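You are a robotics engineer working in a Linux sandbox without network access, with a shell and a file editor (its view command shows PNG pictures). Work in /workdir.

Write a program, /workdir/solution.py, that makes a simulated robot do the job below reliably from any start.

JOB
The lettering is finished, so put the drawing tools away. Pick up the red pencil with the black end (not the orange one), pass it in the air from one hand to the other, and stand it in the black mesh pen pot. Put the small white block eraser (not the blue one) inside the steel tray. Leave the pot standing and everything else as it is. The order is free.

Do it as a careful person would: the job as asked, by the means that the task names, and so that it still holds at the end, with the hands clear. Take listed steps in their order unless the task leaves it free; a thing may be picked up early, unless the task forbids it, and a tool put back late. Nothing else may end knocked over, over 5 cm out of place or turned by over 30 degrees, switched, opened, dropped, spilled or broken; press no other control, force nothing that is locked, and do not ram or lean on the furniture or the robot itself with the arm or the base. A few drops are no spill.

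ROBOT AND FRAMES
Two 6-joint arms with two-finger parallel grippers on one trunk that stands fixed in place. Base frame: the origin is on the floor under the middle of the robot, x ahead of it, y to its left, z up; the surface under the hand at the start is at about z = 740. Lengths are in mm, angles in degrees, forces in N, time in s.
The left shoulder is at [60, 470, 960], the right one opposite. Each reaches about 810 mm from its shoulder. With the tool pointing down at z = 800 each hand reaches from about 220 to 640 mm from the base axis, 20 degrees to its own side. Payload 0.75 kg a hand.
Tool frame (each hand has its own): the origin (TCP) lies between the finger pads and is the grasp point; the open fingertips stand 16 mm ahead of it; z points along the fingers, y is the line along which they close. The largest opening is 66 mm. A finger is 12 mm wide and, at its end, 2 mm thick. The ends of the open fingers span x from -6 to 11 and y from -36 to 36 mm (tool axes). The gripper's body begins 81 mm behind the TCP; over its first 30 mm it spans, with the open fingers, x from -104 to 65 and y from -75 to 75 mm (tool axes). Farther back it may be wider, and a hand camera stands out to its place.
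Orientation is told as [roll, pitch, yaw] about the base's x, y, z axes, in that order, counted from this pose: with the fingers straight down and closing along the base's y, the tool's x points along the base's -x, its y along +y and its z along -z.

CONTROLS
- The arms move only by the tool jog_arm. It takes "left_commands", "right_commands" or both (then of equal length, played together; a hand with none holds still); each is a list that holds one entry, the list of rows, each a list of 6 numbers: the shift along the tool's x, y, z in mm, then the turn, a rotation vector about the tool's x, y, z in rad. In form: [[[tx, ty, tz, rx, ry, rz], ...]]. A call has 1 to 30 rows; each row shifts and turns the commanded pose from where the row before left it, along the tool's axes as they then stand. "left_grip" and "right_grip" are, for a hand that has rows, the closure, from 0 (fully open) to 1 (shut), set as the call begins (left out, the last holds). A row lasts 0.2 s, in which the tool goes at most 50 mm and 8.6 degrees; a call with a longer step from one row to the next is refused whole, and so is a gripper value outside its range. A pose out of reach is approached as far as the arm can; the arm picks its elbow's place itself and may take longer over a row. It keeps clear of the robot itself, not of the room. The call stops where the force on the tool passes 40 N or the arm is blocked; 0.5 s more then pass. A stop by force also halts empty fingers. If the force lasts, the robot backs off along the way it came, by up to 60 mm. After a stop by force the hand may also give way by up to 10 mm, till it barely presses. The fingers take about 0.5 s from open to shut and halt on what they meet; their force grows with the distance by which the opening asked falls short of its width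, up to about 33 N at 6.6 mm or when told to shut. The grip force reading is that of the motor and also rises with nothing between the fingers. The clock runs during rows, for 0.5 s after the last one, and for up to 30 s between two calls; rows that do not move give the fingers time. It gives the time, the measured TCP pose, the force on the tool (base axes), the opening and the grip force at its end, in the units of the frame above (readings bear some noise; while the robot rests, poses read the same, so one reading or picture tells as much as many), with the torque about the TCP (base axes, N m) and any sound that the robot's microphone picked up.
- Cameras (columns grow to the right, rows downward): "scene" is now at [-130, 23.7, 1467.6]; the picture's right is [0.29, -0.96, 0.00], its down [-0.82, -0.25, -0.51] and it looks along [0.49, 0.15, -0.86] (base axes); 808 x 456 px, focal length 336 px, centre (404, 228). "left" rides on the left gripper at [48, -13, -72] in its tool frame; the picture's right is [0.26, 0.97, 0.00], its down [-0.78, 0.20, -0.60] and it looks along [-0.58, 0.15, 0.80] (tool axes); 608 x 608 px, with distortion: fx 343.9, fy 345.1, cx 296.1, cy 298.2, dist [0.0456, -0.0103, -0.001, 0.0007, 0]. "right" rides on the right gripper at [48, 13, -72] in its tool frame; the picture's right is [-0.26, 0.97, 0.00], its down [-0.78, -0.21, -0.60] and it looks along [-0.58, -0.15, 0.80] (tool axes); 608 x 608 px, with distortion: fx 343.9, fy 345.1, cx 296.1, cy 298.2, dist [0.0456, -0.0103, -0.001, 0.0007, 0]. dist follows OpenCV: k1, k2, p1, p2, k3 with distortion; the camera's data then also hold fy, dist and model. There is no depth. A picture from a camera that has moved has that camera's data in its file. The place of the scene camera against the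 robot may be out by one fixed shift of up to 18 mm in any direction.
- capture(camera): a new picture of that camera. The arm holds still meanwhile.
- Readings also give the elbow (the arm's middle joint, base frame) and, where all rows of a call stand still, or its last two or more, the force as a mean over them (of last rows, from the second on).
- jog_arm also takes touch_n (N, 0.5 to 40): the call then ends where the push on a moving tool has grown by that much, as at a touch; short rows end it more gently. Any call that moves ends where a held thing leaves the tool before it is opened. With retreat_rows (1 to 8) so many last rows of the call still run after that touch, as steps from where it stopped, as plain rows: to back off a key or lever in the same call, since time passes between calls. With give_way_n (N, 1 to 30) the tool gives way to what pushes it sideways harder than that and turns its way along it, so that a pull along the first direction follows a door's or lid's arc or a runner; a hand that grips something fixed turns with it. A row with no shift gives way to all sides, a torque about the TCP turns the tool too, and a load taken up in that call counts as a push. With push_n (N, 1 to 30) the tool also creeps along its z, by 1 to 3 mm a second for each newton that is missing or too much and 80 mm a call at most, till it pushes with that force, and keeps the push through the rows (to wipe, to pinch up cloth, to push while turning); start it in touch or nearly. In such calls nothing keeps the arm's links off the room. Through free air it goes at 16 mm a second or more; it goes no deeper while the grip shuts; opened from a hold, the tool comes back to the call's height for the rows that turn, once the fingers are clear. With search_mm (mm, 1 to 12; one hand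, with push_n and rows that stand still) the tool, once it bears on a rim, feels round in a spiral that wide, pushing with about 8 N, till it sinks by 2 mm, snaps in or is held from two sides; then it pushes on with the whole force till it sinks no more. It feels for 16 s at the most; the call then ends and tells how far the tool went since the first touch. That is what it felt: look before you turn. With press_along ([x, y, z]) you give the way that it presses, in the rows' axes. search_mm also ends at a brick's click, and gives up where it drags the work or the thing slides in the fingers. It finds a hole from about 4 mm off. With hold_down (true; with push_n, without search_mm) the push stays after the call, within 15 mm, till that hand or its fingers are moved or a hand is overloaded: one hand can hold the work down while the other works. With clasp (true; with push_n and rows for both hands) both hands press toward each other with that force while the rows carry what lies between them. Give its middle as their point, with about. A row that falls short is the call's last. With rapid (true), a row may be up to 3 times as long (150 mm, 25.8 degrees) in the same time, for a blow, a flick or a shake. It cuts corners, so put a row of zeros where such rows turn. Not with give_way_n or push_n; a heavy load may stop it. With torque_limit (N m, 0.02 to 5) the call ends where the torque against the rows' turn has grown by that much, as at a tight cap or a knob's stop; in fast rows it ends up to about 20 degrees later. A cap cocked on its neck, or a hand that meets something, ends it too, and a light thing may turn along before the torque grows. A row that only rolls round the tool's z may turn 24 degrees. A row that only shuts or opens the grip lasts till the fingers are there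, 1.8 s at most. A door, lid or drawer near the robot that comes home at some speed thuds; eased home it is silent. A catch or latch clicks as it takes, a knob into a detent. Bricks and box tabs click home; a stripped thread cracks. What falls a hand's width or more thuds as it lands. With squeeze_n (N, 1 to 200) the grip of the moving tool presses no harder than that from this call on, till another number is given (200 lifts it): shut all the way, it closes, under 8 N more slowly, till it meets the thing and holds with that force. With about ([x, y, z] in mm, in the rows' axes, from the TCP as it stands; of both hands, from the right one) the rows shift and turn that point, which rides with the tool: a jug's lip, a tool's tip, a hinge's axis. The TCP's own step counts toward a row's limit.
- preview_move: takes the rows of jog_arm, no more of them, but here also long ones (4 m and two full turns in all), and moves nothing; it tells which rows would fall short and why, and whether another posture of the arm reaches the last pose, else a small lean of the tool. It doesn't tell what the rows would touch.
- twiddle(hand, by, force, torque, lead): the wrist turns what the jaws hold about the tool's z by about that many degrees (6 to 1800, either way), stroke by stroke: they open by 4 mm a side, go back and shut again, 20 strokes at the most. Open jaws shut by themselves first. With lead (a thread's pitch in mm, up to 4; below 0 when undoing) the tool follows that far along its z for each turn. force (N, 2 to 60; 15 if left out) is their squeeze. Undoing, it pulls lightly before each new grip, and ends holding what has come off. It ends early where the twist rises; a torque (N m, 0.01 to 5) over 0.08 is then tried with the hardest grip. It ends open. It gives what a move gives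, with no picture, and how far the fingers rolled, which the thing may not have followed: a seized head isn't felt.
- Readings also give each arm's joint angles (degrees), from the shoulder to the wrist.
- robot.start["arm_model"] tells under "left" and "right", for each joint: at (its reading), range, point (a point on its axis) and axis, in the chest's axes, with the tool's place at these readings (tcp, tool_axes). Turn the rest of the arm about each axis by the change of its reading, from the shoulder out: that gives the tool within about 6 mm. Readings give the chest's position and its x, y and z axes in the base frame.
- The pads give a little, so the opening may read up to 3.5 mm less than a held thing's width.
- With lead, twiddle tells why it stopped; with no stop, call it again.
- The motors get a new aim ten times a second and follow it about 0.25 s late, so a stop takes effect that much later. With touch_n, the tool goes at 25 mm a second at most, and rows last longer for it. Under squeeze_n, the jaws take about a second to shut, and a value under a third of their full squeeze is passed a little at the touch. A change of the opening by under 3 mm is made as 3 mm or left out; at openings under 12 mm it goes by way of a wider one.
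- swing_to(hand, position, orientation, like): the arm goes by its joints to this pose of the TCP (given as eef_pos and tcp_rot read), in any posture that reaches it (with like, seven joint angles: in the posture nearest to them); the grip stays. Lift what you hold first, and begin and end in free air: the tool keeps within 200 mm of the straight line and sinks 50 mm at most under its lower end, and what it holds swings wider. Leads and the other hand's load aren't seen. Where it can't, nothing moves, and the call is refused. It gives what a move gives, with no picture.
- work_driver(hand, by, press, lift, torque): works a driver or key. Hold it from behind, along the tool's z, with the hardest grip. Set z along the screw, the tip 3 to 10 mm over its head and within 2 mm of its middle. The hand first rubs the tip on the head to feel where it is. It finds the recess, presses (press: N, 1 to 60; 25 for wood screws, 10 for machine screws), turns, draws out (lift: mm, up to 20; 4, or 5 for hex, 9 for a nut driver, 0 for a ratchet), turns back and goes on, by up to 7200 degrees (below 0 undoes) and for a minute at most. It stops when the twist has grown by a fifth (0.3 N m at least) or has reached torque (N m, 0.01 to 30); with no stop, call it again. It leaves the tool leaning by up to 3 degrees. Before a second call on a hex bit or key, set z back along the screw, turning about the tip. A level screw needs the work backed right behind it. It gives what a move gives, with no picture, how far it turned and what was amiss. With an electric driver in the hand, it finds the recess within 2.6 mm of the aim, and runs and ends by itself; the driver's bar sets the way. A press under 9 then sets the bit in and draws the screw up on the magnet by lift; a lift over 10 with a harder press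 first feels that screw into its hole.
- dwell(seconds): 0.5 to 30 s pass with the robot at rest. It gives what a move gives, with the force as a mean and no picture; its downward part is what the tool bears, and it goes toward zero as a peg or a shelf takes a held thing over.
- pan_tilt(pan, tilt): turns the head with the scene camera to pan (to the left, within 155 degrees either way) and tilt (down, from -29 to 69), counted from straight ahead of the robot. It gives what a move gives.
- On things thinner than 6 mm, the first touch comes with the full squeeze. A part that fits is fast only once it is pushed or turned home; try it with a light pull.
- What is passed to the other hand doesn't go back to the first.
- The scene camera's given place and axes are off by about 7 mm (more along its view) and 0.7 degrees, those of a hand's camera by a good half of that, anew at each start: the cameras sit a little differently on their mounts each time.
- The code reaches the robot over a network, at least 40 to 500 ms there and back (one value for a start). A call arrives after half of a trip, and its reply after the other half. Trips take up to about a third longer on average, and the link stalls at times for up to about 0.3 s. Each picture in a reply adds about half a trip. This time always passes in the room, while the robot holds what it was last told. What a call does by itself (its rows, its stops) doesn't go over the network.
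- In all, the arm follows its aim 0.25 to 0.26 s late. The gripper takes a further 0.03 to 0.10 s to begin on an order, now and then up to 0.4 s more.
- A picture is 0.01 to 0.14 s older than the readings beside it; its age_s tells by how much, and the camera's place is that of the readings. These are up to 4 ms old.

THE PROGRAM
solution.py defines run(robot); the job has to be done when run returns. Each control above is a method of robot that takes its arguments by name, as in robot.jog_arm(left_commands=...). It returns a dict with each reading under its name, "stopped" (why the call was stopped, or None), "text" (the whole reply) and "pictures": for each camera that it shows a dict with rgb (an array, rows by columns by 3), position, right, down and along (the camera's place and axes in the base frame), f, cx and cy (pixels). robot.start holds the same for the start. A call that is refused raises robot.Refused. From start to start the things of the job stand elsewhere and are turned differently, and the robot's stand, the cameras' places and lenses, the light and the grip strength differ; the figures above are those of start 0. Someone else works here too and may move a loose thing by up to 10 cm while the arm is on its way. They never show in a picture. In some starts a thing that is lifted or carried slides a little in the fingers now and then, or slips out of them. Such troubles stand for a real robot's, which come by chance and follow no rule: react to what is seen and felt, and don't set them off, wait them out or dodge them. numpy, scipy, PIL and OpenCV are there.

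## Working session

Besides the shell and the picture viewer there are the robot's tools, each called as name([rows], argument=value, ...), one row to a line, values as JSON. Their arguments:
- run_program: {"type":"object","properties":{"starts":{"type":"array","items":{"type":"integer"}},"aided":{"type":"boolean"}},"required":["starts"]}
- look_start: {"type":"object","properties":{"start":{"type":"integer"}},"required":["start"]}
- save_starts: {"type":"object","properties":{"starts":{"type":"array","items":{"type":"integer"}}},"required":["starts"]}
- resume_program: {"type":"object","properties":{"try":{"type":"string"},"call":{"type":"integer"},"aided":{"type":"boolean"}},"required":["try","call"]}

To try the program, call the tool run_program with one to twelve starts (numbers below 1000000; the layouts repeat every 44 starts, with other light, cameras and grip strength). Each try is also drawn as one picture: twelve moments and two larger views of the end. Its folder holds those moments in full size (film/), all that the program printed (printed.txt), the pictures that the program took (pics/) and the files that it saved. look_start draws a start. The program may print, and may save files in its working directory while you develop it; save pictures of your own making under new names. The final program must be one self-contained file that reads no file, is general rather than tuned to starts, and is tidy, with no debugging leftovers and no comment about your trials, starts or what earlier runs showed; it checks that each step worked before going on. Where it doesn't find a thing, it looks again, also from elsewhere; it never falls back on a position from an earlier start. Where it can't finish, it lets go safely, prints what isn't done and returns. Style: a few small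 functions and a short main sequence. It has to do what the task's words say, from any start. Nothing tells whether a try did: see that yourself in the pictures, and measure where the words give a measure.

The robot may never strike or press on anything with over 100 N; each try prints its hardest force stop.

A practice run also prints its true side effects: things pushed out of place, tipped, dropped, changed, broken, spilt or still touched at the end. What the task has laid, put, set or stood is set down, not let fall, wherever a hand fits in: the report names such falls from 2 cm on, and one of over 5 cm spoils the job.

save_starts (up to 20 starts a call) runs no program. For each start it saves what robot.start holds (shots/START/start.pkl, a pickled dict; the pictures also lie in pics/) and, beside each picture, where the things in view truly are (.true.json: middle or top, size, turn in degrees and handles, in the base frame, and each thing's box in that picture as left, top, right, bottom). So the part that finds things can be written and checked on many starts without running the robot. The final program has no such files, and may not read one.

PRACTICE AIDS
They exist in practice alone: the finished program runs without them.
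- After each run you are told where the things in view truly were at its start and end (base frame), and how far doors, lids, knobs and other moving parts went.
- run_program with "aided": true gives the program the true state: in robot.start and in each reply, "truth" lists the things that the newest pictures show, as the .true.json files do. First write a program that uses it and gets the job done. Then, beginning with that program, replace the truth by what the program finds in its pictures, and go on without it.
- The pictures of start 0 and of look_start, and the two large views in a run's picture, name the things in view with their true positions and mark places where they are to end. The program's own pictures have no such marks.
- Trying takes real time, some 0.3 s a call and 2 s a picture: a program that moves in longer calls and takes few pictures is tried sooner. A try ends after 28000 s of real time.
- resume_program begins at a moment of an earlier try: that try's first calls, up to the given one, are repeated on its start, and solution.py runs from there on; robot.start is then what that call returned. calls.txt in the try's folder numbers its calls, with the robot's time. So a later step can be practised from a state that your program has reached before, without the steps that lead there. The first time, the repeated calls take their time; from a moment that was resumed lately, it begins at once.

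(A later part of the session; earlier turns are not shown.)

run_program(starts=[223,236,238,246,248,249,251,254,255,250,222,241])

```text
start 223: the program ran to its end; ended at 209 s after 131 calls; force stops 0; side effects: none; picture: runs/026_start223/film.png
truly, at the start (base frame, mm): HB pencil middle [494.0, -260.0, 744.0], turned -130.0 degrees; pen pot top [398.0, -80.0, 744.0], turned 162.0 degrees; eraser middle [460.0, -157.0, 745.0], turned 30.0 degrees; steel tray top [360.0, 253.0, 744.0], turned -166.0 degrees; pen pot middle [398.0, -80.0, 789.0], turned 162.0 degrees; paper ball middle [403.0, -332.0, 757.0]; steel tray middle [360.0, 253.0, 753.0], turned -166.0 degrees; pot sharpener middle [426.0, 267.0, 760.0], turned -135.0 degrees; sponge middle [304.0, -417.0, 756.0]; ruler middle [505.0, 315.0, 764.0], turned -112.0 degrees; practice sheet middle [487.0, -459.0, 740.0], its own corners [[509.0, -332.0, 740.0], [361.0, -481.0, 740.0], [465.0, -585.0, 740.0], [614.0, -437.0, 740.0]], 100% lying open; paper ball middle [277.0, -516.0, 755.0]
truly, at the end (base frame, mm): HB pencil middle [384.0, -59.0, 825.0], turned -65.0 degrees; pen pot top [398.0, -81.0, 744.0], turned 163.0 degrees; eraser middle [332.0, 241.0, 749.0], turned -44.0 degrees; steel tray top [360.0, 253.0, 744.0], turned -166.0 degrees; sponge middle [304.0, -417.0, 756.0]; paper ball middle [277.0, -516.0, 755.0]; paper ball middle [403.0, -332.0, 757.0]; steel tray middle [360.0, 253.0, 753.0], turned -166.0 degrees; pot sharpener middle [426.0, 267.0, 760.0], turned -135.0 degrees; practice sheet middle [487.0, -459.0, 740.0], its own corners [[509.0, -332.0, 740.0], [361.0, -481.0, 740.0], [465.0, -585.0, 740.0], [614.0, -437.0, 740.0]], 100%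 lying open; ruler middle [505.0, 315.0, 764.0], turned -111.0 degrees; shavings drawer middle [379.0, -675.0, 763.0], slid to 0.0 (shut 0.0, open 46.0); sharpener crank middle [337.0, -724.0, 801.0], turned to 0.0 degrees (shut 0.0, open 360.0); pen pot middle [398.0, -81.0, 789.0], turned 163.0 degrees; 2B pencil middle [622.0, -509.0, 744.0], turned -131.0 degrees; 4B pencil middle [649.0, -522.0, 744.0], turned -137.0 degrees
truly, parts that move: shavings drawer slides from 0 (shut) to 46 (open) mm: 0 at the start, 0 to 0 on the way, 0 at the end; sharpener crank turns from 0 (shut) to 360 (open) degrees: 0 at the start, 0 to 0 on the way, 0 at the end

start 236: the program ran to its end; ended at 210 s after 133 calls; force stops 0; side effects: none; picture: runs/026_start236/film.png
truly, at the start (base frame, mm): HB pencil middle [566.0, -226.0, 744.0], turned -143.0 degrees; pen pot top [383.0, -91.0, 744.0], turned -29.0 degrees; eraser middle [468.0, -130.0, 745.0], turned 156.0 degrees; steel tray top [430.0, 253.0, 744.0], turned -166.0 degrees; pen pot middle [383.0, -91.0, 789.0], turned -29.0 degrees; paper ball middle [473.0, -331.0, 757.0]; sponge middle [375.0, -417.0, 756.0]; steel tray middle [430.0, 253.0, 753.0], turned -166.0 degrees; pot sharpener middle [497.0, 267.0, 760.0], turned -135.0 degrees; paper ball middle [347.0, -516.0, 755.0]; practice sheet middle [558.0, -459.0, 740.0], its own corners [[580.0, -332.0, 740.0], [431.0, -481.0, 740.0], [536.0, -585.0, 740.0], [685.0, -437.0, 740.0]], 100% lying open; ruler middle [575.0, 315.0, 764.0], turned -112.0 degrees
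truly, at the end (base frame, mm): HB pencil middle [380.0, -88.0, 830.0], turned -166.0 degrees; eraser middle [420.0, 258.0, 749.0], turned -26.0 degrees; steel tray top [430.0, 253.0, 744.0], turned -166.0 degrees; sponge middle [375.0, -417.0, 756.0]; paper ball middle [347.0, -516.0, 755.0]; paper ball middle [473.0, -331.0, 757.0]; steel tray middle [430.0, 253.0, 753.0], turned -166.0 degrees; pot sharpener middle [497.0, 267.0, 760.0], turned -135.0 degrees; practice sheet middle [558.0, -459.0, 740.0], its own corners [[580.0, -332.0, 740.0], [431.0, -481.0, 740.0], [536.0, -585.0, 740.0], [685.0, -437.0, 740.0]], 100% lying open; ruler middle [575.0, 315.0, 764.0], turned -112.0 degrees; shavings drawer middle [450.0, -675.0, 763.0], slid to 0.0 (shut 0.0, open 46.0); sharpener crank middle [408.0, -724.0, 801.0], turned to 0.0 degrees (shut 0.0, open 360.0); pen pot middle [383.0, -91.0, 789.0], turned -29.0 degrees
truly, parts that move: shavings drawer slides from 0 (shut) to 46 (open) mm: 0 at the start, 0 to 0 on the way, 0 at the end; sharpener crank turns from 0 (shut) to 360 (open) degrees: 0 at the start, 0 to 0 on the way, 0 at the end

start 238: the program ran to its end; ended at 208 s after 134 calls; force stops 0; side effects: none; picture: runs/026_start238/film.png
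truly, at the start (base frame, mm): HB pencil middle [535.0, -240.0, 744.0], turned -124.0 degrees; pen pot top [431.0, -66.0, 744.0], turned 7.0 degrees; eraser middle [498.0, -124.0, 745.0], turned 69.0 degrees; steel tray top [395.0, 218.0, 744.0], turned -166.0 degrees; steel tray middle [395.0, 218.0, 753.0], turned -166.0 degrees; pot sharpener middle [462.0, 232.0, 760.0], turned -135.0 degrees; ruler middle [540.0, 280.0, 764.0], turned -112.0 degrees; pen pot middle [431.0, -66.0, 789.0], turned 7.0 degrees; paper ball middle [438.0, -367.0, 757.0]; sponge middle [340.0, -452.0, 756.0]
truly, at the end (base frame, mm): HB pencil middle [420.0, -54.0, 816.0], turned -52.0 degrees; pen pot top [431.0, -67.0, 744.0], turned 7.0 degrees; eraser middle [364.0, 211.0, 749.0], turned -45.0 degrees; steel tray top [395.0, 218.0, 744.0], turned -166.0 degrees; sponge middle [340.0, -452.0, 756.0]; paper ball middle [312.0, -551.0, 755.0]; paper ball middle [438.0, -367.0, 757.0]; steel tray middle [395.0, 218.0, 753.0], turned -166.0 degrees; pot sharpener middle [462.0, 232.0, 760.0], turned -135.0 degrees; practice sheet middle [523.0, -494.0, 740.0], its own corners [[545.0, -368.0, 740.0], [396.0, -516.0, 740.0], [501.0, -621.0, 740.0], [649.0, -472.0, 740.0]], 100% lying open; ruler middle [540.0, 280.0, 764.0], turned -111.0 degrees; shavings drawer middle [415.0, -710.0, 763.0], slid to 0.0 (shut 0.0, open 46.0); sharpener crank middle [373.0, -759.0, 801.0], turned to 0.0 degrees (shut 0.0, open 360.0); pen pot middle [431.0, -67.0, 789.0], turned 7.0 degrees
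truly, parts that move: shavings drawer slides from 0 (shut) to 46 (open) mm: 0 at the start, 0 to 0 on the way, 0 at the end; sharpener crank turns from 0 (shut) to 360 (open) degrees: 0 at the start, 0 to 0 on the way, 0 at the end

start 246: the program ran to its end; ended at 164 s after 102 calls; force stops 0; side effects: none; picture: runs/026_start246/film.png
truly, at the start (base frame, mm): HB pencil middle [536.0, -129.0, 744.0], turned 45.0 degrees; pen pot top [397.0, -82.0, 744.0], turned -132.0 degrees; eraser middle [494.0, -23.0, 745.0], turned 131.0 degrees; steel tray top [395.0, 288.0, 744.0], turned -166.0 degrees; pen pot middle [397.0, -82.0, 789.0], turned -132.0 degrees; steel tray middle [395.0, 288.0, 753.0], turned -166.0 degrees; pot sharpener middle [462.0, 302.0, 760.0], turned -135.0 degrees; paper ball middle [438.0, -296.0, 757.0]; sponge middle [339.0, -382.0, 756.0]; ruler middle [540.0, 350.0, 764.0], turned -112.0 degrees
truly, at the end (base frame, mm): HB pencil middle [389.0, -75.0, 814.0], turned 129.0 degrees; eraser middle [375.0, 295.0, 749.0], turned 148.0 degrees; steel tray top [395.0, 288.0, 744.0], turned -166.0 degrees; paper ball middle [312.0, -481.0, 755.0]; sponge middle [339.0, -382.0, 756.0]; steel tray middle [395.0, 288.0, 753.0], turned -166.0 degrees; paper ball middle [438.0, -296.0, 757.0]; pot sharpener middle [462.0, 302.0, 760.0], turned -135.0 degrees; sharpener crank middle [372.0, -688.0, 801.0], turned to 0.0 degrees (shut 0.0, open 360.0); shavings drawer middle [414.0, -639.0, 763.0], slid to 0.0 (shut 0.0, open 46.0); practice sheet middle [523.0, -424.0, 740.0], its own corners [[544.0, -297.0, 740.0], [396.0, -445.0, 740.0], [501.0, -550.0, 740.0], [649.0, -402.0, 740.0]], 100% lying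 open; ruler middle [540.0, 350.0, 764.0], turned -111.0 degrees; pen pot middle [399.0, -85.0, 789.0], turned -132.0 degrees; 2B pencil middle [657.0, -474.0, 744.0], turned -131.0 degrees
truly, parts that move: sharpener crank turns from 0 (shut) to 360 (open) degrees: 0 at the start, 0 to 0 on the way, 0 at the end; shavings drawer slides from 0 (shut) to 46 (open) mm: 0 at the start, 0 to 0 on the way, 0 at the end

start 248: the program ran to its end; ended at 282 s after 158 calls; force stops 0; side effects: none; picture: runs/026_start248/film.png
truly, at the start (base frame, mm): HB pencil middle [527.0, -180.0, 744.0], turned -136.0 degrees; pen pot top [286.0, -23.0, 744.0], turned 161.0 degrees; eraser middle [497.0, -74.0, 745.0], turned 67.0 degrees; steel tray top [360.0, 253.0, 744.0], turned -166.0 degrees; pen pot middle [286.0, -23.0, 789.0], turned 161.0 degrees; steel tray middle [360.0, 253.0, 753.0], turned -166.0 degrees; pot sharpener middle [426.0, 267.0, 760.0], turned -135.0 degrees; ruler middle [505.0, 315.0, 764.0], turned -112.0 degrees; paper ball middle [403.0, -332.0, 757.0]; sponge middle [304.0, -417.0, 756.0]
truly, at the end (base frame, mm): HB pencil middle [280.0, -17.0, 830.0], turned 16.0 degrees; pen pot top [286.0, -22.0, 744.0], turned 161.0 degrees; eraser middle [330.0, 237.0, 749.0], turned 50.0 degrees; steel tray top [360.0, 253.0, 744.0], turned -166.0 degrees; sponge middle [304.0, -417.0, 756.0]; paper ball middle [277.0, -516.0, 755.0]; paper ball middle [403.0, -332.0, 757.0]; steel tray middle [360.0, 253.0, 753.0], turned -166.0 degrees; pot sharpener middle [426.0, 267.0, 760.0], turned -135.0 degrees; practice sheet middle [487.0, -459.0, 740.0], its own corners [[509.0, -332.0, 740.0], [361.0, -481.0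, 740.0], [465.0, -585.0, 740.0], [614.0, -437.0, 740.0]], 100% lying open; ruler middle [505.0, 315.0, 764.0], turned -112.0 degrees; shavings drawer middle [379.0, -675.0, 763.0], slid to 0.0 (shut 0.0, open 46.0); sharpener crank middle [337.0, -724.0, 801.0], turned to 0.0 degrees (shut 0.0, open 360.0); 2B pencil middle [622.0, -509.0, 744.0], turned -131.0 degrees; 4B pencil middle [649.0, -522.0, 744.0], turned -137.0 degrees; pen pot middle [286.0, -22.0, 789.0], turned 161.0 degrees
truly, parts that move: shavings drawer slides from 0 (shut) to 46 (open) mm: 0 at the start, 0 to 0 on the way, 0 at the end; sharpener crank turns from 0 (shut) to 360 (open) degrees: 0 at the start, 0 to 0 on the way, 0 at the end
Setback: the right arm was stopped in row 9 (right hand): the held thing left the tool; the commanded pose is now the measured one

start 249: the program ran to its end; ended at 166 s after 111 calls; force stops 0; side effects: none; picture: runs/026_start249/film.png
truly, at the start (base frame, mm): HB pencil middle [620.0, -196.0, 744.0], turned 105.0 degrees; pen pot top [298.0, -78.0, 744.0], turned 67.0 degrees; eraser middle [461.0, -23.0, 745.0], turned -156.0 degrees; steel tray top [360.0, 253.0, 744.0], turned -166.0 degrees; pen pot middle [298.0, -78.0, 789.0], turned 67.0 degrees; paper ball middle [403.0, -332.0, 757.0]; steel tray middle [360.0, 253.0, 753.0], turned -166.0 degrees; pot sharpener middle [426.0, 267.0, 760.0], turned -135.0 degrees; sponge middle [304.0, -417.0, 756.0]; ruler middle [505.0, 315.0, 764.0], turned -112.0 degrees; practice sheet middle [487.0, -459.0, 740.0], its own corners [[509.0, -332.0, 740.0], [361.0, -481.0, 740.0], [465.0, -585.0, 740.0], [614.0, -437.0, 740.0]], 100% lying open; paper ball middle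 [276.0, -516.0, 755.0]
truly, at the end (base frame, mm): HB pencil middle [288.0, -67.0, 814.0], turned 115.0 degrees; pen pot top [298.0, -79.0, 744.0], turned 67.0 degrees; eraser middle [324.0, 235.0, 749.0], turned -138.0 degrees; steel tray top [358.0, 252.0, 744.0], turned -166.0 degrees; sponge middle [304.0, -417.0, 756.0]; paper ball middle [276.0, -516.0, 755.0]; paper ball middle [403.0, -332.0, 757.0]; steel tray middle [358.0, 252.0, 753.0], turned -166.0 degrees; pot sharpener middle [425.0, 266.0, 760.0], turned -135.0 degrees; practice sheet middle [487.0, -459.0, 740.0], its own corners [[509.0, -332.0, 740.0], [361.0, -481.0, 740.0], [465.0, -585.0, 740.0], [614.0, -437.0, 740.0]], 100% lying open; ruler middle [504.0, 314.0, 764.0], turned -112.0 degrees; shavings drawer middle [379.0, -675.0, 763.0], slid to 0.0 (shut 0.0, open 46.0); sharpener crank middle [337.0, -724.0, 801.0], turned to 0.0 degrees (shut 0.0, open 360.0); pen pot middle [298.0, -79.0, 789.0], turned 67.0 degrees; 2B pencil middle [622.0, -509.0, 744.0], turned -131.0 degrees; 4B pencil middle [649.0, -522.0, 744.0], turned -137.0 degrees
truly, parts that move: shavings drawer slides from 0 (shut) to 46 (open) mm: 0 at the start, 0 to 0 on the way, 0 at the end; sharpener crank turns from 0 (shut) to 360 (open) degrees: 0 at the start, 0 to 0 on the way, 0 at the end

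start 251: the program ran to its end; ended at 154 s after 97 calls; force stops 0; side effects: none; picture: runs/026_start251/film.png
truly, at the start (base frame, mm): HB pencil middle [564.0, -222.0, 744.0], turned 72.0 degrees; pen pot top [366.0, -41.0, 744.0], turned -94.0 degrees; eraser middle [566.0, 51.0, 745.0], turned 37.0 degrees; steel tray top [360.0, 253.0, 744.0], turned -166.0 degrees; pen pot middle [366.0, -41.0, 789.0], turned -94.0 degrees; steel tray middle [360.0, 253.0, 753.0], turned -166.0 degrees; pot sharpener middle [426.0, 267.0, 760.0], turned -135.0 degrees; paper ball middle [403.0, -332.0, 757.0]; ruler middle [505.0, 315.0, 764.0], turned -112.0 degrees; sponge middle [304.0, -417.0, 756.0]
truly, at the end (base frame, mm): HB pencil middle [373.0, -54.0, 814.0], turned -57.0 degrees; eraser middle [340.0, 251.0, 749.0], turned 52.0 degrees; steel tray top [360.0, 253.0, 744.0], turned -166.0 degrees; sponge middle [304.0, -417.0, 756.0]; paper ball middle [277.0, -516.0, 755.0]; paper ball middle [403.0, -332.0, 757.0]; steel tray middle [360.0, 253.0, 753.0], turned -166.0 degrees; pot sharpener middle [426.0, 267.0, 760.0], turned -135.0 degrees; practice sheet middle [487.0, -459.0, 740.0], its own corners [[509.0, -332.0, 740.0], [361.0, -481.0, 740.0], [465.0, -585.0, 740.0], [614.0, -437.0, 740.0]], 100% lying open; ruler middle [505.0, 315.0, 764.0], turned -111.0 degrees; shavings drawer middle [379.0, -675.0, 763.0], slid to 0.0 (shut 0.0, open 46.0); sharpener crank middle [337.0, -724.0, 801.0], turned to 0.0 degrees (shut 0.0, open 360.0); 2B pencil middle [622.0, -509.0, 744.0], turned -131.0 degrees; pen pot middle [366.0, -41.0, 789.0], turned -94.0 degrees; 4B pencil middle [649.0, -522.0, 744.0], turned -137.0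 degrees
truly, parts that move: shavings drawer slides from 0 (shut) to 46 (open) mm: 0 at the start, 0 to 0 on the way, 0 at the end; sharpener crank turns from 0 (shut) to 360 (open) degrees: 0 at the start, 0 to 0 on the way, 0 at the end

start 254: the program ran to its end; ended at 219 s after 136 calls; force stops 0; side effects: none; picture: runs/026_start254/film.png
truly, at the start (base frame, mm): HB pencil middle [559.0, -200.0, 744.0], turned -112.0 degrees; pen pot top [389.0, -96.0, 744.0], turned -131.0 degrees; eraser middle [562.0, -33.0, 745.0], turned 70.0 degrees; steel tray top [395.0, 288.0, 744.0], turned -166.0 degrees; pen pot middle [389.0, -96.0, 789.0], turned -131.0 degrees; paper ball middle [438.0, -296.0, 757.0]; sponge middle [339.0, -382.0, 756.0]; steel tray middle [395.0, 288.0, 753.0], turned -166.0 degrees; pot sharpener middle [462.0, 302.0, 760.0], turned -135.0 degrees; practice sheet middle [523.0, -424.0, 740.0], its own corners [[544.0, -297.0, 740.0], [396.0, -445.0, 740.0], [501.0, -550.0, 740.0], [649.0, -402.0, 740.0]], 100% lying open; paper ball middle [312.0, -481.0, 755.0]; ruler middle [540.0, 350.0, 764.0], turned -112.0 degrees
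truly, at the end (base frame, mm): HB pencil middle [369.0, -79.0, 826.0], turned -51.0 degrees; eraser middle [377.0, 270.0, 749.0], turned 141.0 degrees; steel tray top [395.0, 289.0, 744.0], turned -166.0 degrees; sponge middle [339.0, -382.0, 756.0]; paper ball middle [312.0, -481.0, 755.0]; steel tray middle [395.0, 289.0, 753.0], turned -166.0 degrees; paper ball middle [438.0, -296.0, 757.0]; pot sharpener middle [462.0, 302.0, 760.0], turned -135.0 degrees; sharpener crank middle [372.0, -688.0, 801.0], turned to 0.0 degrees (shut 0.0, open 360.0); shavings drawer middle [414.0, -639.0, 763.0], slid to 0.0 (shut 0.0, open 46.0); practice sheet middle [523.0, -424.0, 740.0], its own corners [[544.0, -297.0, 740.0], [396.0, -445.0, 740.0], [501.0, -550.0, 740.0], [649.0, -402.0, 740.0]], 100% lying open; ruler middle [540.0, 350.0, 764.0], turned -112.0 degrees; pen pot middle [389.0, -97.0, 789.0], turned -131.0 degrees; 2B pencil middle [657.0, -474.0, 744.0], turned -131.0 degrees
truly, parts that move: sharpener crank turns from 0 (shut) to 360 (open) degrees: 0 at the start, 0 to 0 on the way, 0 at the end; shavings drawer slides from 0 (shut) to 46 (open) mm: 0 at the start, 0 to 0 on the way, 0 at the end

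start 255: the program ran to its end; ended at 166 s after 100 calls; force stops 0; side effects: none; picture: runs/026_start255/film.png
truly, at the start (base frame, mm): HB pencil middle [562.0, -135.0, 744.0], turned -6.0 degrees; pen pot top [359.0, -83.0, 744.0], turned 170.0 degrees; eraser middle [543.0, 100.0, 745.0], turned -12.0 degrees; steel tray top [360.0, 253.0, 744.0], turned -166.0 degrees; pen pot middle [359.0, -83.0, 789.0], turned 170.0 degrees; pot sharpener middle [426.0, 267.0, 760.0], turned -135.0 degrees; ruler middle [505.0, 315.0, 764.0], turned -112.0 degrees; steel tray middle [360.0, 253.0, 753.0], turned -166.0 degrees; paper ball middle [403.0, -332.0, 757.0]; sponge middle [304.0, -417.0, 756.0]; practice sheet middle [487.0, -459.0, 740.0], its own corners [[509.0, -332.0, 740.0], [361.0, -481.0, 740.0], [465.0, -585.0, 740.0], [614.0, -437.0, 740.0]], 100% lying open
truly, at the end (base frame, mm): HB pencil middle [355.0, -72.0, 814.0], turned 109.0 degrees; eraser middle [332.0, 242.0, 749.0], turned -41.0 degrees; steel tray top [360.0, 253.0, 744.0], turned -166.0 degrees; sponge middle [304.0, -417.0, 756.0]; paper ball middle [276.0, -516.0, 755.0]; paper ball middle [403.0, -332.0, 757.0]; steel tray middle [360.0, 253.0, 753.0], turned -166.0 degrees; pot sharpener middle [426.0, 267.0, 760.0], turned -135.0 degrees; practice sheet middle [487.0, -459.0, 740.0], its own corners [[509.0, -332.0, 740.0], [361.0, -481.0, 740.0], [465.0, -585.0, 740.0], [614.0, -437.0, 740.0]], 100% lying open; ruler middle [505.0, 315.0, 764.0], turned -111.0 degrees; shavings drawer middle [379.0, -675.0, 763.0], slid to 0.0 (shut 0.0, open 46.0); sharpener crank middle [337.0, -724.0, 801.0], turned to 0.0 degrees (shut 0.0, open 360.0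); pen pot middle [359.0, -85.0, 789.0], turned 170.0 degrees; 2B pencil middle [622.0, -509.0, 744.0], turned -131.0 degrees; 4B pencil middle [649.0, -522.0, 744.0], turned -137.0 degrees
truly, parts that move: shavings drawer slides from 0 (shut) to 46 (open) mm: 0 at the start, 0 to 0 on the way, 0 at the end; sharpener crank turns from 0 (shut) to 360 (open) degrees: 0 at the start, 0 to 0 on the way, 0 at the end

start 250: the program ran to its end; ended at 258 s after 159 calls; force stops 0; side effects: none; picture: runs/026_start250/film.png
truly, at the start (base frame, mm): HB pencil middle [565.0, -58.0, 744.0], turned 144.0 degrees; pen pot top [428.0, 84.0, 744.0], turned -148.0 degrees; eraser middle [462.0, 9.0, 745.0], turned -110.0 degrees; steel tray top [360.0, 324.0, 744.0], turned -166.0 degrees; sharpener crank middle [337.0, -653.0, 801.0], turned to 0.0 degrees (shut 0.0, open 360.0); pen pot middle [428.0, 84.0, 789.0], turned -148.0 degrees; steel tray middle [360.0, 324.0, 753.0], turned -166.0 degrees; pot sharpener middle [426.0, 338.0, 760.0], turned -135.0 degrees; shavings drawer middle [379.0, -604.0, 763.0], slid to 0.0 (shut 0.0, open 46.0); glue stick middle [509.0, -700.0, 788.0], turned -135.0 degrees; ruler middle [505.0, 386.0, 764.0], turned -112.0 degrees; marker pen middle [619.0, -619.0, 749.0], turned -130.0 degrees; practice sheet middle [487.0, -388.0, 740.0], its own corners [[509.0, -262.0, 740.0], [361.0, -410.0, 740.0], [465.0, -515.0, 740.0], [614.0, -366.0, 740.0]], 100% lying open; sponge middle [304.0, -346.0, 756.0]; masking tape middle [686.0, -672.0, 752.0], turned -135.0 degrees; colour pencil middle [656.0, -487.0, 744.0], turned -129.0 degrees
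truly, at the end (base frame, mm): HB pencil middle [422.0, 70.0, 816.0], turned 60.0 degrees; eraser middle [347.0, 319.0, 749.0], turned -128.0 degrees; steel tray top [360.0, 324.0, 744.0], turned -166.0 degrees; paper ball middle [277.0, -445.0, 755.0]; sponge middle [304.0, -346.0, 756.0]; steel tray middle [360.0, 324.0, 753.0], turned -166.0 degrees; pot sharpener middle [426.0, 338.0, 760.0], turned -135.0 degrees; sharpener crank middle [337.0, -653.0, 801.0], turned to 0.0 degrees (shut 0.0, open 360.0); shavings drawer middle [379.0, -604.0, 763.0], slid to 0.0 (shut 0.0, open 46.0); paper ball middle [403.0, -261.0, 757.0]; ruler middle [505.0, 386.0, 764.0], turned -111.0 degrees; practice sheet middle [487.0, -388.0, 740.0], its own corners [[509.0, -262.0, 740.0], [361.0, -410.0, 740.0], [465.0, -515.0, 740.0], [614.0, -366.0, 740.0]], 100% lying open; glue stick middle [509.0, -700.0, 788.0], turned -135.0 degrees; 2B pencil middle [622.0, -438.0, 744.0], turned -131.0 degrees; pen pot middle [429.0, 84.0, 789.0], turned -149.0 degrees; 4B pencil middle [649.0, -451.0, 744.0], turned -137.0 degrees
truly, parts that move: sharpener crank turns from 0 (shut) to 360 (open) degrees: 0 at the start, 0 to 0 on the way, 0 at the end; shavings drawer slides from 0 (shut) to 46 (open) mm: 0 at the start, 0 to 0 on the way, 0 at the end
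Setback: the pencil is not in the right hand

start 222: the program ran to its end; ended at 514 s after 350 calls; force stops 1, the hardest at 40 N; side effects: pencil was dropped, not set down; picture: runs/026_start222/film.png
truly, at the start (base frame, mm): HB pencil middle [503.0, -291.0, 744.0], turned 140.0 degrees; pen pot top [470.0, -166.0, 744.0], turned 135.0 degrees; eraser middle [544.0, -115.0, 745.0], turned -25.0 degrees; steel tray top [395.0, 218.0, 744.0], turned -166.0 degrees; paper ball middle [438.0, -367.0, 757.0]; pen pot middle [470.0, -166.0, 789.0], turned 135.0 degrees; sponge middle [339.0, -453.0, 756.0]; practice sheet middle [523.0, -494.0, 740.0], its own corners [[544.0, -368.0, 740.0], [396.0, -516.0, 740.0], [501.0, -621.0, 740.0], [649.0, -472.0, 740.0]], 100% lying open; steel tray middle [395.0, 218.0, 753.0], turned -166.0 degrees; pot sharpener middle [462.0, 231.0, 760.0], turned -135.0 degrees; paper ball middle [312.0, -551.0, 755.0]; 2B pencil middle [657.0, -545.0, 744.0], turned -131.0 degrees; ruler middle [540.0, 280.0, 764.0], turned -112.0 degrees; 4B pencil middle [684.0, -557.0, 744.0], turned -137.0 degrees; eraser middle [764.0, -460.0, 746.0], turned -110.0 degrees; colour pencil middle [691.0, -593.0, 744.0], turned -129.0 degrees
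truly, at the end (base frame, mm): HB pencil middle [727.0, -37.0, 744.0], turned -64.0 degrees; pen pot top [465.0, -169.0, 744.0], turned 137.0 degrees; eraser middle [372.0, 214.0, 749.0], turned 54.0 degrees; steel tray top [395.0, 218.0, 744.0], turned -166.0 degrees; sponge middle [339.0, -453.0, 756.0]; paper ball middle [312.0, -551.0, 755.0]; paper ball middle [438.0, -367.0, 757.0]; steel tray middle [395.0, 218.0, 753.0], turned -166.0 degrees; pot sharpener middle [462.0, 231.0, 760.0], turned -135.0 degrees; practice sheet middle [523.0, -494.0, 740.0], its own corners [[544.0, -368.0, 740.0], [396.0, -516.0, 740.0], [501.0, -621.0, 740.0], [649.0, -472.0, 740.0]], 100% lying open; ruler middle [540.0, 280.0, 764.0], turned -111.0 degrees; pen pot middle [465.0, -169.0, 789.0], turned 137.0 degrees; shavings drawer middle [414.0, -710.0, 763.0], slid to 0.0 (shut 0.0, open 46.0); sharpener crank middle [372.0, -759.0, 801.0], turned to 0.0 degrees (shut 0.0, open 360.0)
truly, parts that move: shavings drawer slides from 0 (shut) to 46 (open) mm: 0 at the start, 0 to 0 on the way, 0 at the end; sharpener crank turns from 0 (shut) to 360 (open) degrees: 0 at the start, 0 to 0 on the way, 0 at the end
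Setback: the left arm was stopped in row 2 (left hand): the force on the tool passed its limit at 40 N (the readings are from after the stop); the commanded pose is now the measured one
Setback: the left arm was stopped in row 1 (left hand): the held thing left the tool; the commanded pose is now the measured one
Setback: the left arm does not get to its goal
Setback: the left arm does not get to its goal
Setback: the left arm does not get to its goal
Setback: the left arm does not get to its goal
Setback: the left arm was stopped in row 2 (left hand): the arm was blocked; the commanded pose is now the measured one
Setback: the left arm does not get to its goal
Setback: the left arm does not get to its goal
Setback: the left arm does not get to its goal
Not done: the pencil is not seen in the pot

start 241: the program ran to its end; ended at 163 s after 106 calls; force stops 0; side effects: none; picture: runs/026_start241/film.png
truly, at the start (base frame, mm): HB pencil middle [609.0, -110.0, 744.0], turned 4.0 degrees; pen pot top [364.0, -11.0, 744.0], turned 173.0 degrees; eraser middle [585.0, 72.0, 745.0], turned 146.0 degrees; steel tray top [360.0, 324.0, 744.0], turned -166.0 degrees; sharpener crank middle [337.0, -653.0, 801.0], turned to 0.0 degrees (shut 0.0, open 360.0); steel tray middle [360.0, 324.0, 753.0], turned -166.0 degrees; pot sharpener middle [426.0, 338.0, 760.0], turned -135.0 degrees; shavings drawer middle [379.0, -604.0, 763.0], slid to 0.0 (shut 0.0, open 46.0); glue stick middle [509.0, -700.0, 788.0], turned -135.0 degrees; ruler middle [505.0, 386.0, 764.0], turned -112.0 degrees; pen pot middle [364.0, -11.0, 789.0], turned 173.0 degrees; paper ball middle [276.0, -445.0, 755.0]; marker pen middle [619.0, -619.0, 749.0], turned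 -130.0 degrees; masking tape middle [686.0, -672.0, 752.0], turned -135.0 degrees; practice sheet middle [487.0, -388.0, 740.0], its own corners [[509.0, -262.0, 740.0], [361.0, -410.0, 740.0], [465.0, -515.0, 740.0], [614.0, -366.0, 740.0]], 100% lying open
truly, at the end (base frame, mm): HB pencil middle [353.0, -3.0, 814.0], turned 123.0 degrees; pen pot top [365.0, -12.0, 744.0], turned 174.0 degrees; eraser middle [342.0, 324.0, 749.0], turned 151.0 degrees; steel tray top [360.0, 324.0, 744.0], turned -166.0 degrees; paper ball middle [276.0, -445.0, 755.0]; sponge middle [304.0, -346.0, 756.0]; steel tray middle [360.0, 324.0, 753.0], turned -166.0 degrees; pot sharpener middle [426.0, 338.0, 760.0], turned -135.0 degrees; paper ball middle [403.0, -261.0, 757.0]; sharpener crank middle [337.0, -653.0, 801.0], turned to 0.0 degrees (shut 0.0, open 360.0); shavings drawer middle [379.0, -604.0, 763.0], slid to 0.0 (shut 0.0, open 46.0); ruler middle [505.0, 386.0, 764.0], turned -111.0 degrees; practice sheet middle [487.0, -388.0, 740.0], its own corners [[509.0, -262.0, 740.0], [361.0, -410.0, 740.0], [465.0, -515.0, 740.0], [614.0, -366.0, 740.0]], 100% lying open; 2B pencil middle [622.0, -439.0, 744.0], turned -131.0 degrees; 4B pencil middle [649.0, -451.0, 744.0], turned -137.0 degrees; colour pencil middle [656.0, -487.0, 744.0], turned -129.0 degrees
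truly, parts that move: sharpener crank turns from 0 (shut) to 360 (open) degrees: 0 at the start, 0 to 0 on the way, 0 at the end; shavings drawer slides from 0 (shut) to 46 (open) mm: 0 at the start, 0 to 0 on the way, 0 at the end
```

```bash
cd /workdir && ls && ls src dev && wc -l src/* && ls runs 2>/dev/null | tail -5; ls -d */ 
```

```text
dev
pics
runs
shots
solution.py
src
start0
view
dev:
askew.py
base.py
build.sh
collect.py
data.py
ed.py
env.py
er_eval.py
er_score.py
er_try.py
er_view.py
fault.sh
hook.py
intray.py
layouts.py
moved.py
pics.py
plan0.py
plan_eval.py
pnp.py
pot_eval.py
potclear.py
potmove.py
replan.py
sheet.py
src_012
src_013
src_019
src_022
src_026
sum.py
tcal.py
top_rows.py
trace.py
x1.py
x2.py
x3.py
x4.py

src:
a_geometry.py
b_pictures.py
c_things.py
d_robot.py
e_plan.py
f_steps.py
  120 src/a_geometry.py
  114 src/b_pictures.py
  110 src/c_things.py
  180 src/d_robot.py
  149 src/e_plan.py
  303 src/f_steps.py
  976 total
026_start249
026_start250
026_start251
026_start254
026_start255
dev/
pics/
runs/
shots/
src/
start0/
view/
```

```bash
cd /workdir && cat src/a_geometry.py src/b_pictures.py src/c_things.py
```

```text
"""Put the white eraser in the steel tray, and the red pencil, by way of both hands, in the pen pot.

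The head camera gives a rough map of the desk. Every fine step is steered by what a camera sees of a
thing next to the fingers, since the arms' own readings are some millimetres and degrees out.
Lengths are in mm and angles in degrees, in the base frame unless said otherwise.
"""
from collections import Counter, namedtuple
from itertools import product

import cv2
import numpy as np
from scipy import ndimage
from scipy.spatial.transform import Rotation

DESK, CHEST_EDGE = 740.0, 225.0
POT_RADIUS, POT_HEIGHT = 40.0, 98.0
PENCIL_LENGTH, PENCIL_RED, PENCIL_WIDTH = 172.0, 130.0, 7.6
ERASER_SIZE = np.array([32.0, 20.0, 11.0])
TRAY_SIZE = (275.0, 150.0)
CARRY_HEIGHT, TRAVEL_HEIGHT = 945.0, 980.0
MEETING_PLACE = np.array([500.0, 0.0, 965.0])
SPARE_GAP = 26.0                            # the fingers come down this much wider than the thing

SIDE, OTHER = {"left": 1, "right": -1}, {"left": "right", "right": "left"}
UPPER_ARM, FOREARM, WRIST_TO_TCP, ELBOW_CRANK = 305.9, 300.0, 199.7, 11.3
FINGERTIP, FULL_GAP = 16.0, 66.0
FINGERTIP_OUTLINE = np.array([[13, 9.5, -4], [8.7, 0.5, 16], [-1.5, 0.3, 16], [-6.8, 1.3, -4]])
X, Y, UP = np.eye(3)
FINGERS_DOWN = np.diag([-1.0, 1.0, -1.0])

Pose = namedtuple("Pose", "p R")            # place, and the tool's axes as columns
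Thing = namedtuple("Thing", "p along")      # middle, and the direction of its long side
Load = namedtuple("Load", "kind pitch lead")    # tool pitch at which it lies level; its middle's way to the camera's side


class Setback(Exception):
    """A step did not work; the job goes on from a new look at the desk."""


# ---------------------------------------------------------------- geometry

def unit(v):
    return v / np.linalg.norm(v, axis=-1, keepdims=True)


def dot(a, b):
    return (a * b).sum(-1)


def apart(a, b):
    """Distance as seen from above."""
    return np.linalg.norm((a - b)[..., :2], axis=-1)


def at_height(p, z):
    return np.array([p[0], p[1], z])


def heading(degrees):
    a = np.radians(degrees)
    return np.stack([np.cos(a), np.sin(a), 0 * a], -1)


def bearing(v):
    return np.degrees(np.arctan2(v[..., 1], v[..., 0]))


def tool_axes(yaw, pitch=0.0, roll=0.0):
    """Fingers down with the camera's side toward `yaw`; then pitched, camera side down, and rolled."""
    angles = np.stack(np.broadcast_arrays(180.0 - yaw, -pitch, roll), -1)
    return FINGERS_DOWN @ Rotation.from_euler("ZYX", angles, degrees=True).as_matrix()


def load_axis(load):
    """The direction of a held thing's long side in the tool frame."""
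    c, s, _ = heading(load.pitch)
    return np.array([c, 0, -s])


def shoulder(hand):
    return np.array([60.0, 470.0 * SIDE[hand], 960.0])


def joint_angles(hand, pose):
    """The seven joint readings (elbow up) for one or many poses, and how far the wrist is stretched."""
    z = pose.R[..., 2]
    wrist = pose.p - WRIST_TO_TCP * z - shoulder(hand)
    stretch = np.linalg.norm(wrist, axis=-1)
    slope = np.arccos(wrist[..., 2] / stretch)
    upper = slope - np.arccos(np.minimum((stretch**2 + UPPER_ARM**2 - FOREARM**2) / (2 * UPPER_ARM * stretch), 1))
    fore = slope + np.arccos(np.minimum((stretch**2 + FOREARM**2 - UPPER_ARM**2) / (2 * FOREARM * stretch), 1))
    waist = bearing(wrist)
    along = heading(waist) * np.sin(fore)[..., None] + UP * np.cos(fore)[..., None]
    hinge = heading(waist + 90)
    under = np.cross(hinge, along)
    twist = np.arctan(-dot(z, hinge) / (dot(z, under) + 1e-9))
    hinge = hinge * np.cos(twist)[..., None] + under * np.sin(twist)[..., None]
    bend = np.arctan2(dot(z, np.cross(hinge, along)), dot(z, along))
    roll = np.arctan2(dot(pose.R[..., 0], hinge), dot(pose.R[..., 0], np.cross(hinge, z)))
    s = SIDE[hand]
    upper, fore, twist, bend, roll = np.degrees([upper, fore, twist, bend, roll])
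    angles = [-s * waist, upper - ELBOW_CRANK, 0 * waist, fore - upper + ELBOW_CRANK, s * twist, bend, -s * roll]
    return np.stack(angles, -1), stretch


def finger_points(gap, side):
    """Points on one wedge-shaped finger, in the tool frame."""
    return np.array([[2 + a * (6 + w), side * (gap / 2 + b * (2 + w)), z]
                     for z, w in ((FINGERTIP, 0), (0, 6), (-18, 12), (-36, 19), (-56, 26), (-75, 26))
                     for a in (-1, 0, 1) for b in (0, 1)])


def gripper_points(hand, gap):
    """Points on the fingers, rail, camera, camera bracket and wrist, in the tool frame."""
    y = -13 * SIDE[hand]
    boxes = [((-27, 27, 3), (-75, 75, 9), (-112, -78, 2)), ((33, 65, 3), (y - 15, y + 15, 3), (-90, -57, 2)),
             ((-104, -30, 5), (-23, 23, 3), (-135, -81, 3)), ((-32, 32, 3), (-32, 32, 3), (-230, -125, 4))]
    body = [list(product(*(np.linspace(*span) for span in box))) for box in boxes]
    return np.vstack([finger_points(gap, 1), finger_points(gap, -1), *body])


# ---------------------------------------------------------------- pictures

class Picture:
    """A camera's picture with its pose; `hidden` marks the pixels that the hand's own fingers cover."""

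    def __init__(self, data, position=None):
        self.rgb = np.asarray(data["rgb"], np.float32)
        self.position = np.array(data["position"] if position is None else position, float)
        self.axes = np.column_stack([data["right"], data["down"], data["along"]])
        self.focal = np.array([data["f"], data.get("fy", data["f"])])
        self.centre = np.array([data["cx"], data["cy"]])
        self.distortion = data.get("dist", np.zeros(5))
        self.hidden = np.zeros(self.rgb.shape[:2], np.uint8)

    def pixels(self, points):
        q = (points - self.position) @ self.axes
        n = np.clip(q[..., :2] / np.maximum(q[..., 2:], 1e-3), -2, 2)
        k1, k2, p1, p2, k3 = self.distortion
        x, y, r2 = n[..., 0], n[..., 1], dot(n, n)
        skew = np.stack([2 * p1 * x * y + p2 * (r2 + 2 * x * x), 2 * p2 * x * y + p1 * (r2 + 2 * y * y)], -1)
        return (n * (1 + r2 * (k1 + r2 * (k2 + r2 * k3)))[..., None] + skew) * self.focal + self.centre

    def sample(self, points, image=None, outside=cv2.BORDER_REPLICATE):
        """What the picture (or an image of its size) shows at a 2-D array of points."""
        image = self.rgb if image is None else image
        return cv2.remap(image, self.pixels(points).astype(np.float32), None, cv2.INTER_LINEAR, borderMode=outside)

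    def shows(self, points):
        return self.sample(points, 1 - self.hidden, cv2.BORDER_CONSTANT) > 0

    def hide(self, points, margin):
        outline = cv2.convexHull(self.pixels(points).round().astype(np.int32))
        cv2.fillConvexPoly(self.hidden, outline, 1)
        cv2.polylines(self.hidden, [outline], True, 1, 2 * margin)

    def onto(self, points, z):
        """Where the lines of sight through these points meet the height z."""
        rays = points - self.position
        return self.position + rays * (z - self.position[2]) / rays[..., 2:]


class View:
    """A picture redrawn true to scale on a plane: rows run along u, columns along v."""

    def __init__(self, picture, middle, half, step, u=X, v=Y):
        a, b = (np.arange(-h, h + step / 2, step) for h in half)
        self.picture, self.middle, self.half, self.step, self.u, self.v = picture, middle, half, step, u, v
        self.points = middle + a[:, None, None] * u + b[None, :, None] * v
        self.rgb = picture.sample(self.points)
        self.seen = self.wanted = picture.shows(self.points)

    def disc(self, radius):
        r = radius / self.step
        a = np.arange(-int(r), int(r) + 1)
        return (np.hypot(a[:, None], a) <= r).astype(np.uint8)

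    def ring(self, radius):
        r = radius / self.step
        a = np.arange(-int(r) - 1, int(r) + 2)
        return np.maximum(1 - abs(np.hypot(a[:, None], a) - r), 0)

    def bar(self, length, width, angle, reach=60):
        r = int(reach / self.step)
        a, b = np.mgrid[-r:r + 1, -r:r + 1] * self.step
        c, s, _ = heading(angle)
        return np.clip((width / 2 - abs(b * c - a * s)) / self.step + 0.5, 0, 1) * (abs(a * c + b * s) <= length / 2)

    def direction(self, angle):
        c, s, _ = heading(angle)
        return c * self.u + s * self.v

    def peak(self, score):
        return self.points[np.unravel_index(np.argmax(score), score.shape)]


def mean_over(image, kernel):
    return cv2.filter2D(image, -1, (kernel / kernel.sum()).astype(np.float32), borderType=cv2.BORDER_REPLICATE)


def redness(view):
    """Up to 1 for red; nothing for the desk's brown, for orange, white, grey and blue."""
    r, g, b = np.moveaxis(view.rgb, -1, 0)
    brown = (r - g > 25) & (g - b > 0.5 * (r - g))
    hue = np.percentile((r - g)[brown] / (g - b)[brown], 60) if brown.mean() > 0.1 else 1.2
    return np.clip((r - g - max(hue, 1) * abs(g - b)) / 70, 0, 1) * view.seen


def greyness(view):
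    """About 1 for colourless things and 0 for the brown wood of the desk."""
    r, _, b = np.log(np.moveaxis(view.rgb, -1, 0) + 10)
    return np.clip(1 - (r - b) / max(np.percentile(r - b, 70), 0.45), 0, 1) * view.seen


def whiteness(view, local=False):
    """About 1 for white things and 0 for wood and all that is darker; `local` also discounts broad glare."""
    blue = view.rgb[..., 2] * view.seen
    ground, white = np.percentile(blue[view.seen], [40, 99]) if view.seen.any() else (0, 255)
    if local:
        ground = np.maximum(cv2.medianBlur(blue.astype(np.uint8), int(75 / view.step) | 1), np.float32(ground))
    return np.clip(3 * (blue - ground) / np.maximum(white - ground, 70) - 0.7, 0, 1).astype(np.float32)


def camera_offset(data, tool, gap):
    """Where a hand's camera truly sits in the tool frame: the place that lays the fingertips on their edges."""
    picture = Picture(data)
    smooth = cv2.GaussianBlur(np.log(picture.rgb + 20), None, 1.5)
    slopes = np.dstack([cv2.Sobel(smooth, -1, 1, 0), cv2.Sobel(smooth, -1, 0, 1)])
    sharpness = np.tanh(np.linalg.norm(slopes, axis=-1) / 1.5)
    outline = FINGERTIP_OUTLINE + Y * gap / 2
    edges = np.vstack([np.linspace(a, b, 12) * [1, s, 1] for a, b in zip(outline, outline[1:]) for s in (1, -1)])
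    shifts = np.array(list(product(np.arange(-9, 9.1, 0.6), repeat=3)))
    fit = picture.sample(tool.p + (edges - shifts[:, None]) @ tool.R.T, sharpness).mean(1)
    return (picture.position - tool.p) @ tool.R + shifts[np.argmax(fit - 3e-4 * dot(shifts, shifts))]


# ---------------------------------------------------------------- finding things

def best_fit(view, score_at, angles):
    """The score, place and angle at which `score_at(angle)`, a map over the view, is highest."""
    maps = ((score_at(angle) * view.wanted, angle) for angle in angles)
    return max(((m.max(), view.peak(m), angle) for m, angle in maps), key=lambda fit: fit[0])


def find_red_line(view, angles, length, strictness=1.0):
    """The ends of the red stretch of a pencil that lies in the view's plane, or None."""
    red = redness(view)
    score, middle, angle = best_fit(view, lambda a: mean_over(red, view.bar(length, 8, a))
                                    - mean_over(red, view.bar(length, 24, a)), angles)
    if score < 0.07 * strictness:
        return None
    along, normal = view.direction(angle), np.cross(view.u, view.v)
    for _ in range(2):
        strip = View(view.picture, middle, (PENCIL_RED, 10), 1, along, np.cross(normal, along))
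        red = np.maximum(redness(strip) - 0.4 * score, 0)
        weight = red.sum(1)
        rows = np.flatnonzero(ndimage.median_filter(weight, 5) > 2 * score)
        if len(rows) < length / 3:
            return None
        window = abs(rows[:, None] + PENCIL_RED / 2 - rows) <= PENCIL_RED / 2
        rows = rows[window[window.sum(1).argmax()]]
        across = red[rows] @ np.arange(red.shape[1]) / (weight[rows] + 1e-6)
        slope, shift = np.polyfit(rows, across, 1, w=np.sqrt(weight[rows]))
        ends = np.array([strip.points[0, 0] + k * strip.u + (shift + slope * k) * strip.v for k in rows[[0, -1]]])
        middle, along = ends.mean(0), unit(ends[1] - ends[0])
    return ends


def find_pencil(view, strictness=1.0):
    ends = find_red_line(view, range(0, 180, 6), 90, strictness)
    return None if ends is None else Thing(ends.mean(0), unit(ends[1] - ends[0]))


def find_pot(view, strictness=1.0):
    """The pot is a dark grey disc on the desk with a thin dark ring straight above it."""
    rim = View(view.picture, at_height(view.middle, DESK + POT_HEIGHT - 2), view.half, view.step)
    light = np.log(rim.rgb[..., 0] + 20)
    thin = np.minimum(cv2.morphologyEx(light, cv2.MORPH_BLACKHAT, rim.disc(6)), 0.4) / 0.4
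    base = greyness(view) * (view.rgb[..., 0] < 0.75 * np.median(view.rgb[..., 0]))
    beside = rim.ring(POT_RADIUS + 6), rim.ring(POT_RADIUS - 9)
    ring = mean_over(thin, rim.ring(POT_RADIUS - 1.5)) - np.mean([mean_over(thin, r) for r in beside], 0)
    disc = mean_over(base, view.disc(POT_RADIUS - 4)) - mean_over(base, view.ring(POT_RADIUS + 9))
    score = np.maximum(ring, 0) * np.maximum(disc, 0)
    return at_height(view.peak(score), DESK) if score.max() > 0.1 * strictness else None


def block_outline(view, size, angle, margin):
    """A block as the camera would see it at the middle of the view, grown by a margin."""
    sight = view.middle - view.picture.position
    skew = sight * size[2] / 2 / sight[2]
    corners = [a * (size[0] / 2 + margin) * heading(angle) + b * (size[1] / 2 + margin) * heading(angle + 90) + c * skew
               for a, b, c in product((1, -1), repeat=3)]
    r = int(45 / view.step)
    outline = cv2.convexHull(np.round((np.array(corners)[:, 1::-1] / view.step + r) * 16).astype(np.int32))
    return cv2.fillConvexPoly(np.zeros((2 * r + 1, 2 * r + 1), np.uint8), outline, 255, cv2.LINE_AA, 4) / 255


def find_eraser(view, strictness=1.0):
    """A white block of the eraser's size, flat or else on its edge, seen to have nothing white around it."""
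    white = np.minimum(whiteness(view, local=True), cv2.morphologyEx(whiteness(view), cv2.MORPH_TOPHAT, view.disc(24)))
    white = cv2.morphologyEx(white, cv2.MORPH_CLOSE, view.disc(4))
    maybe_white = np.maximum(white, 0.4 * ~view.seen, dtype=np.float32)

    def score_at(angle):
        inner, edge, outer = (block_outline(view, size, angle, margin) for margin in (-1, 0, 7))
        return mean_over(white, inner) - 2.2 * mean_over(maybe_white, outer - edge)

    for size in (ERASER_SIZE, ERASER_SIZE[[0, 2, 1]]):
        score, middle, angle = best_fit(view, score_at, range(0, 180, 6))
        if score > 0.63 * strictness:
            return Thing(middle, heading(angle))
    return None


def find_tray(view):
    """A dull grey rectangle of the tray's size with wood around it."""
    dull = np.clip(4 * greyness(view) - 0.8, 0, 1) * (1 - whiteness(view))
    evidence = (2 * dull - 1) * view.seen

    def score_at(angle):
        inner, outer = (view.bar(TRAY_SIZE[0] + m, TRAY_SIZE[1] + m, angle, 200) for m in (0, 50))
        return mean_over(evidence, inner) - mean_over(evidence, outer - inner)

    score, middle, angle = best_fit(view, score_at, range(0, 180, 4))
    return Thing(middle, heading(angle)) if score > 0.6 else None


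def inside_tray(tray, points):
    """How far points are from the tray's nearest wall; below 0 outside."""
    offset = points - tray.p
    return np.minimum(TRAY_SIZE[0] / 2 - abs(offset @ tray.along),
                      TRAY_SIZE[1] / 2 - abs(offset @ np.cross(UP, tray.along)))


def red_in_pot(picture, pot, margin):
    """Whether red shows over the pot's floor, where no pencil that lies beside the pot can be."""
    view = View(picture, pot + 4 * UP, (100, 100), 1)
    return (redness(view)[apart(view.points, pot) < POT_RADIUS + margin] > 0.4).sum() > 15


# gaps: the readings of fingers that hold it; sides, askew, roll: how the fingers may stand to it
Kind = namedtuple("Kind", "name find length width gaps sides askew roll")
ERASER = Kind("eraser", find_eraser, *ERASER_SIZE[:2], (6, 34), (0, 90, 180, 270), 27, 12)
PENCIL = Kind("pencil", find_pencil, PENCIL_LENGTH, PENCIL_WIDTH, (0.7, 9.5), (0, 180), 40, 6)
```

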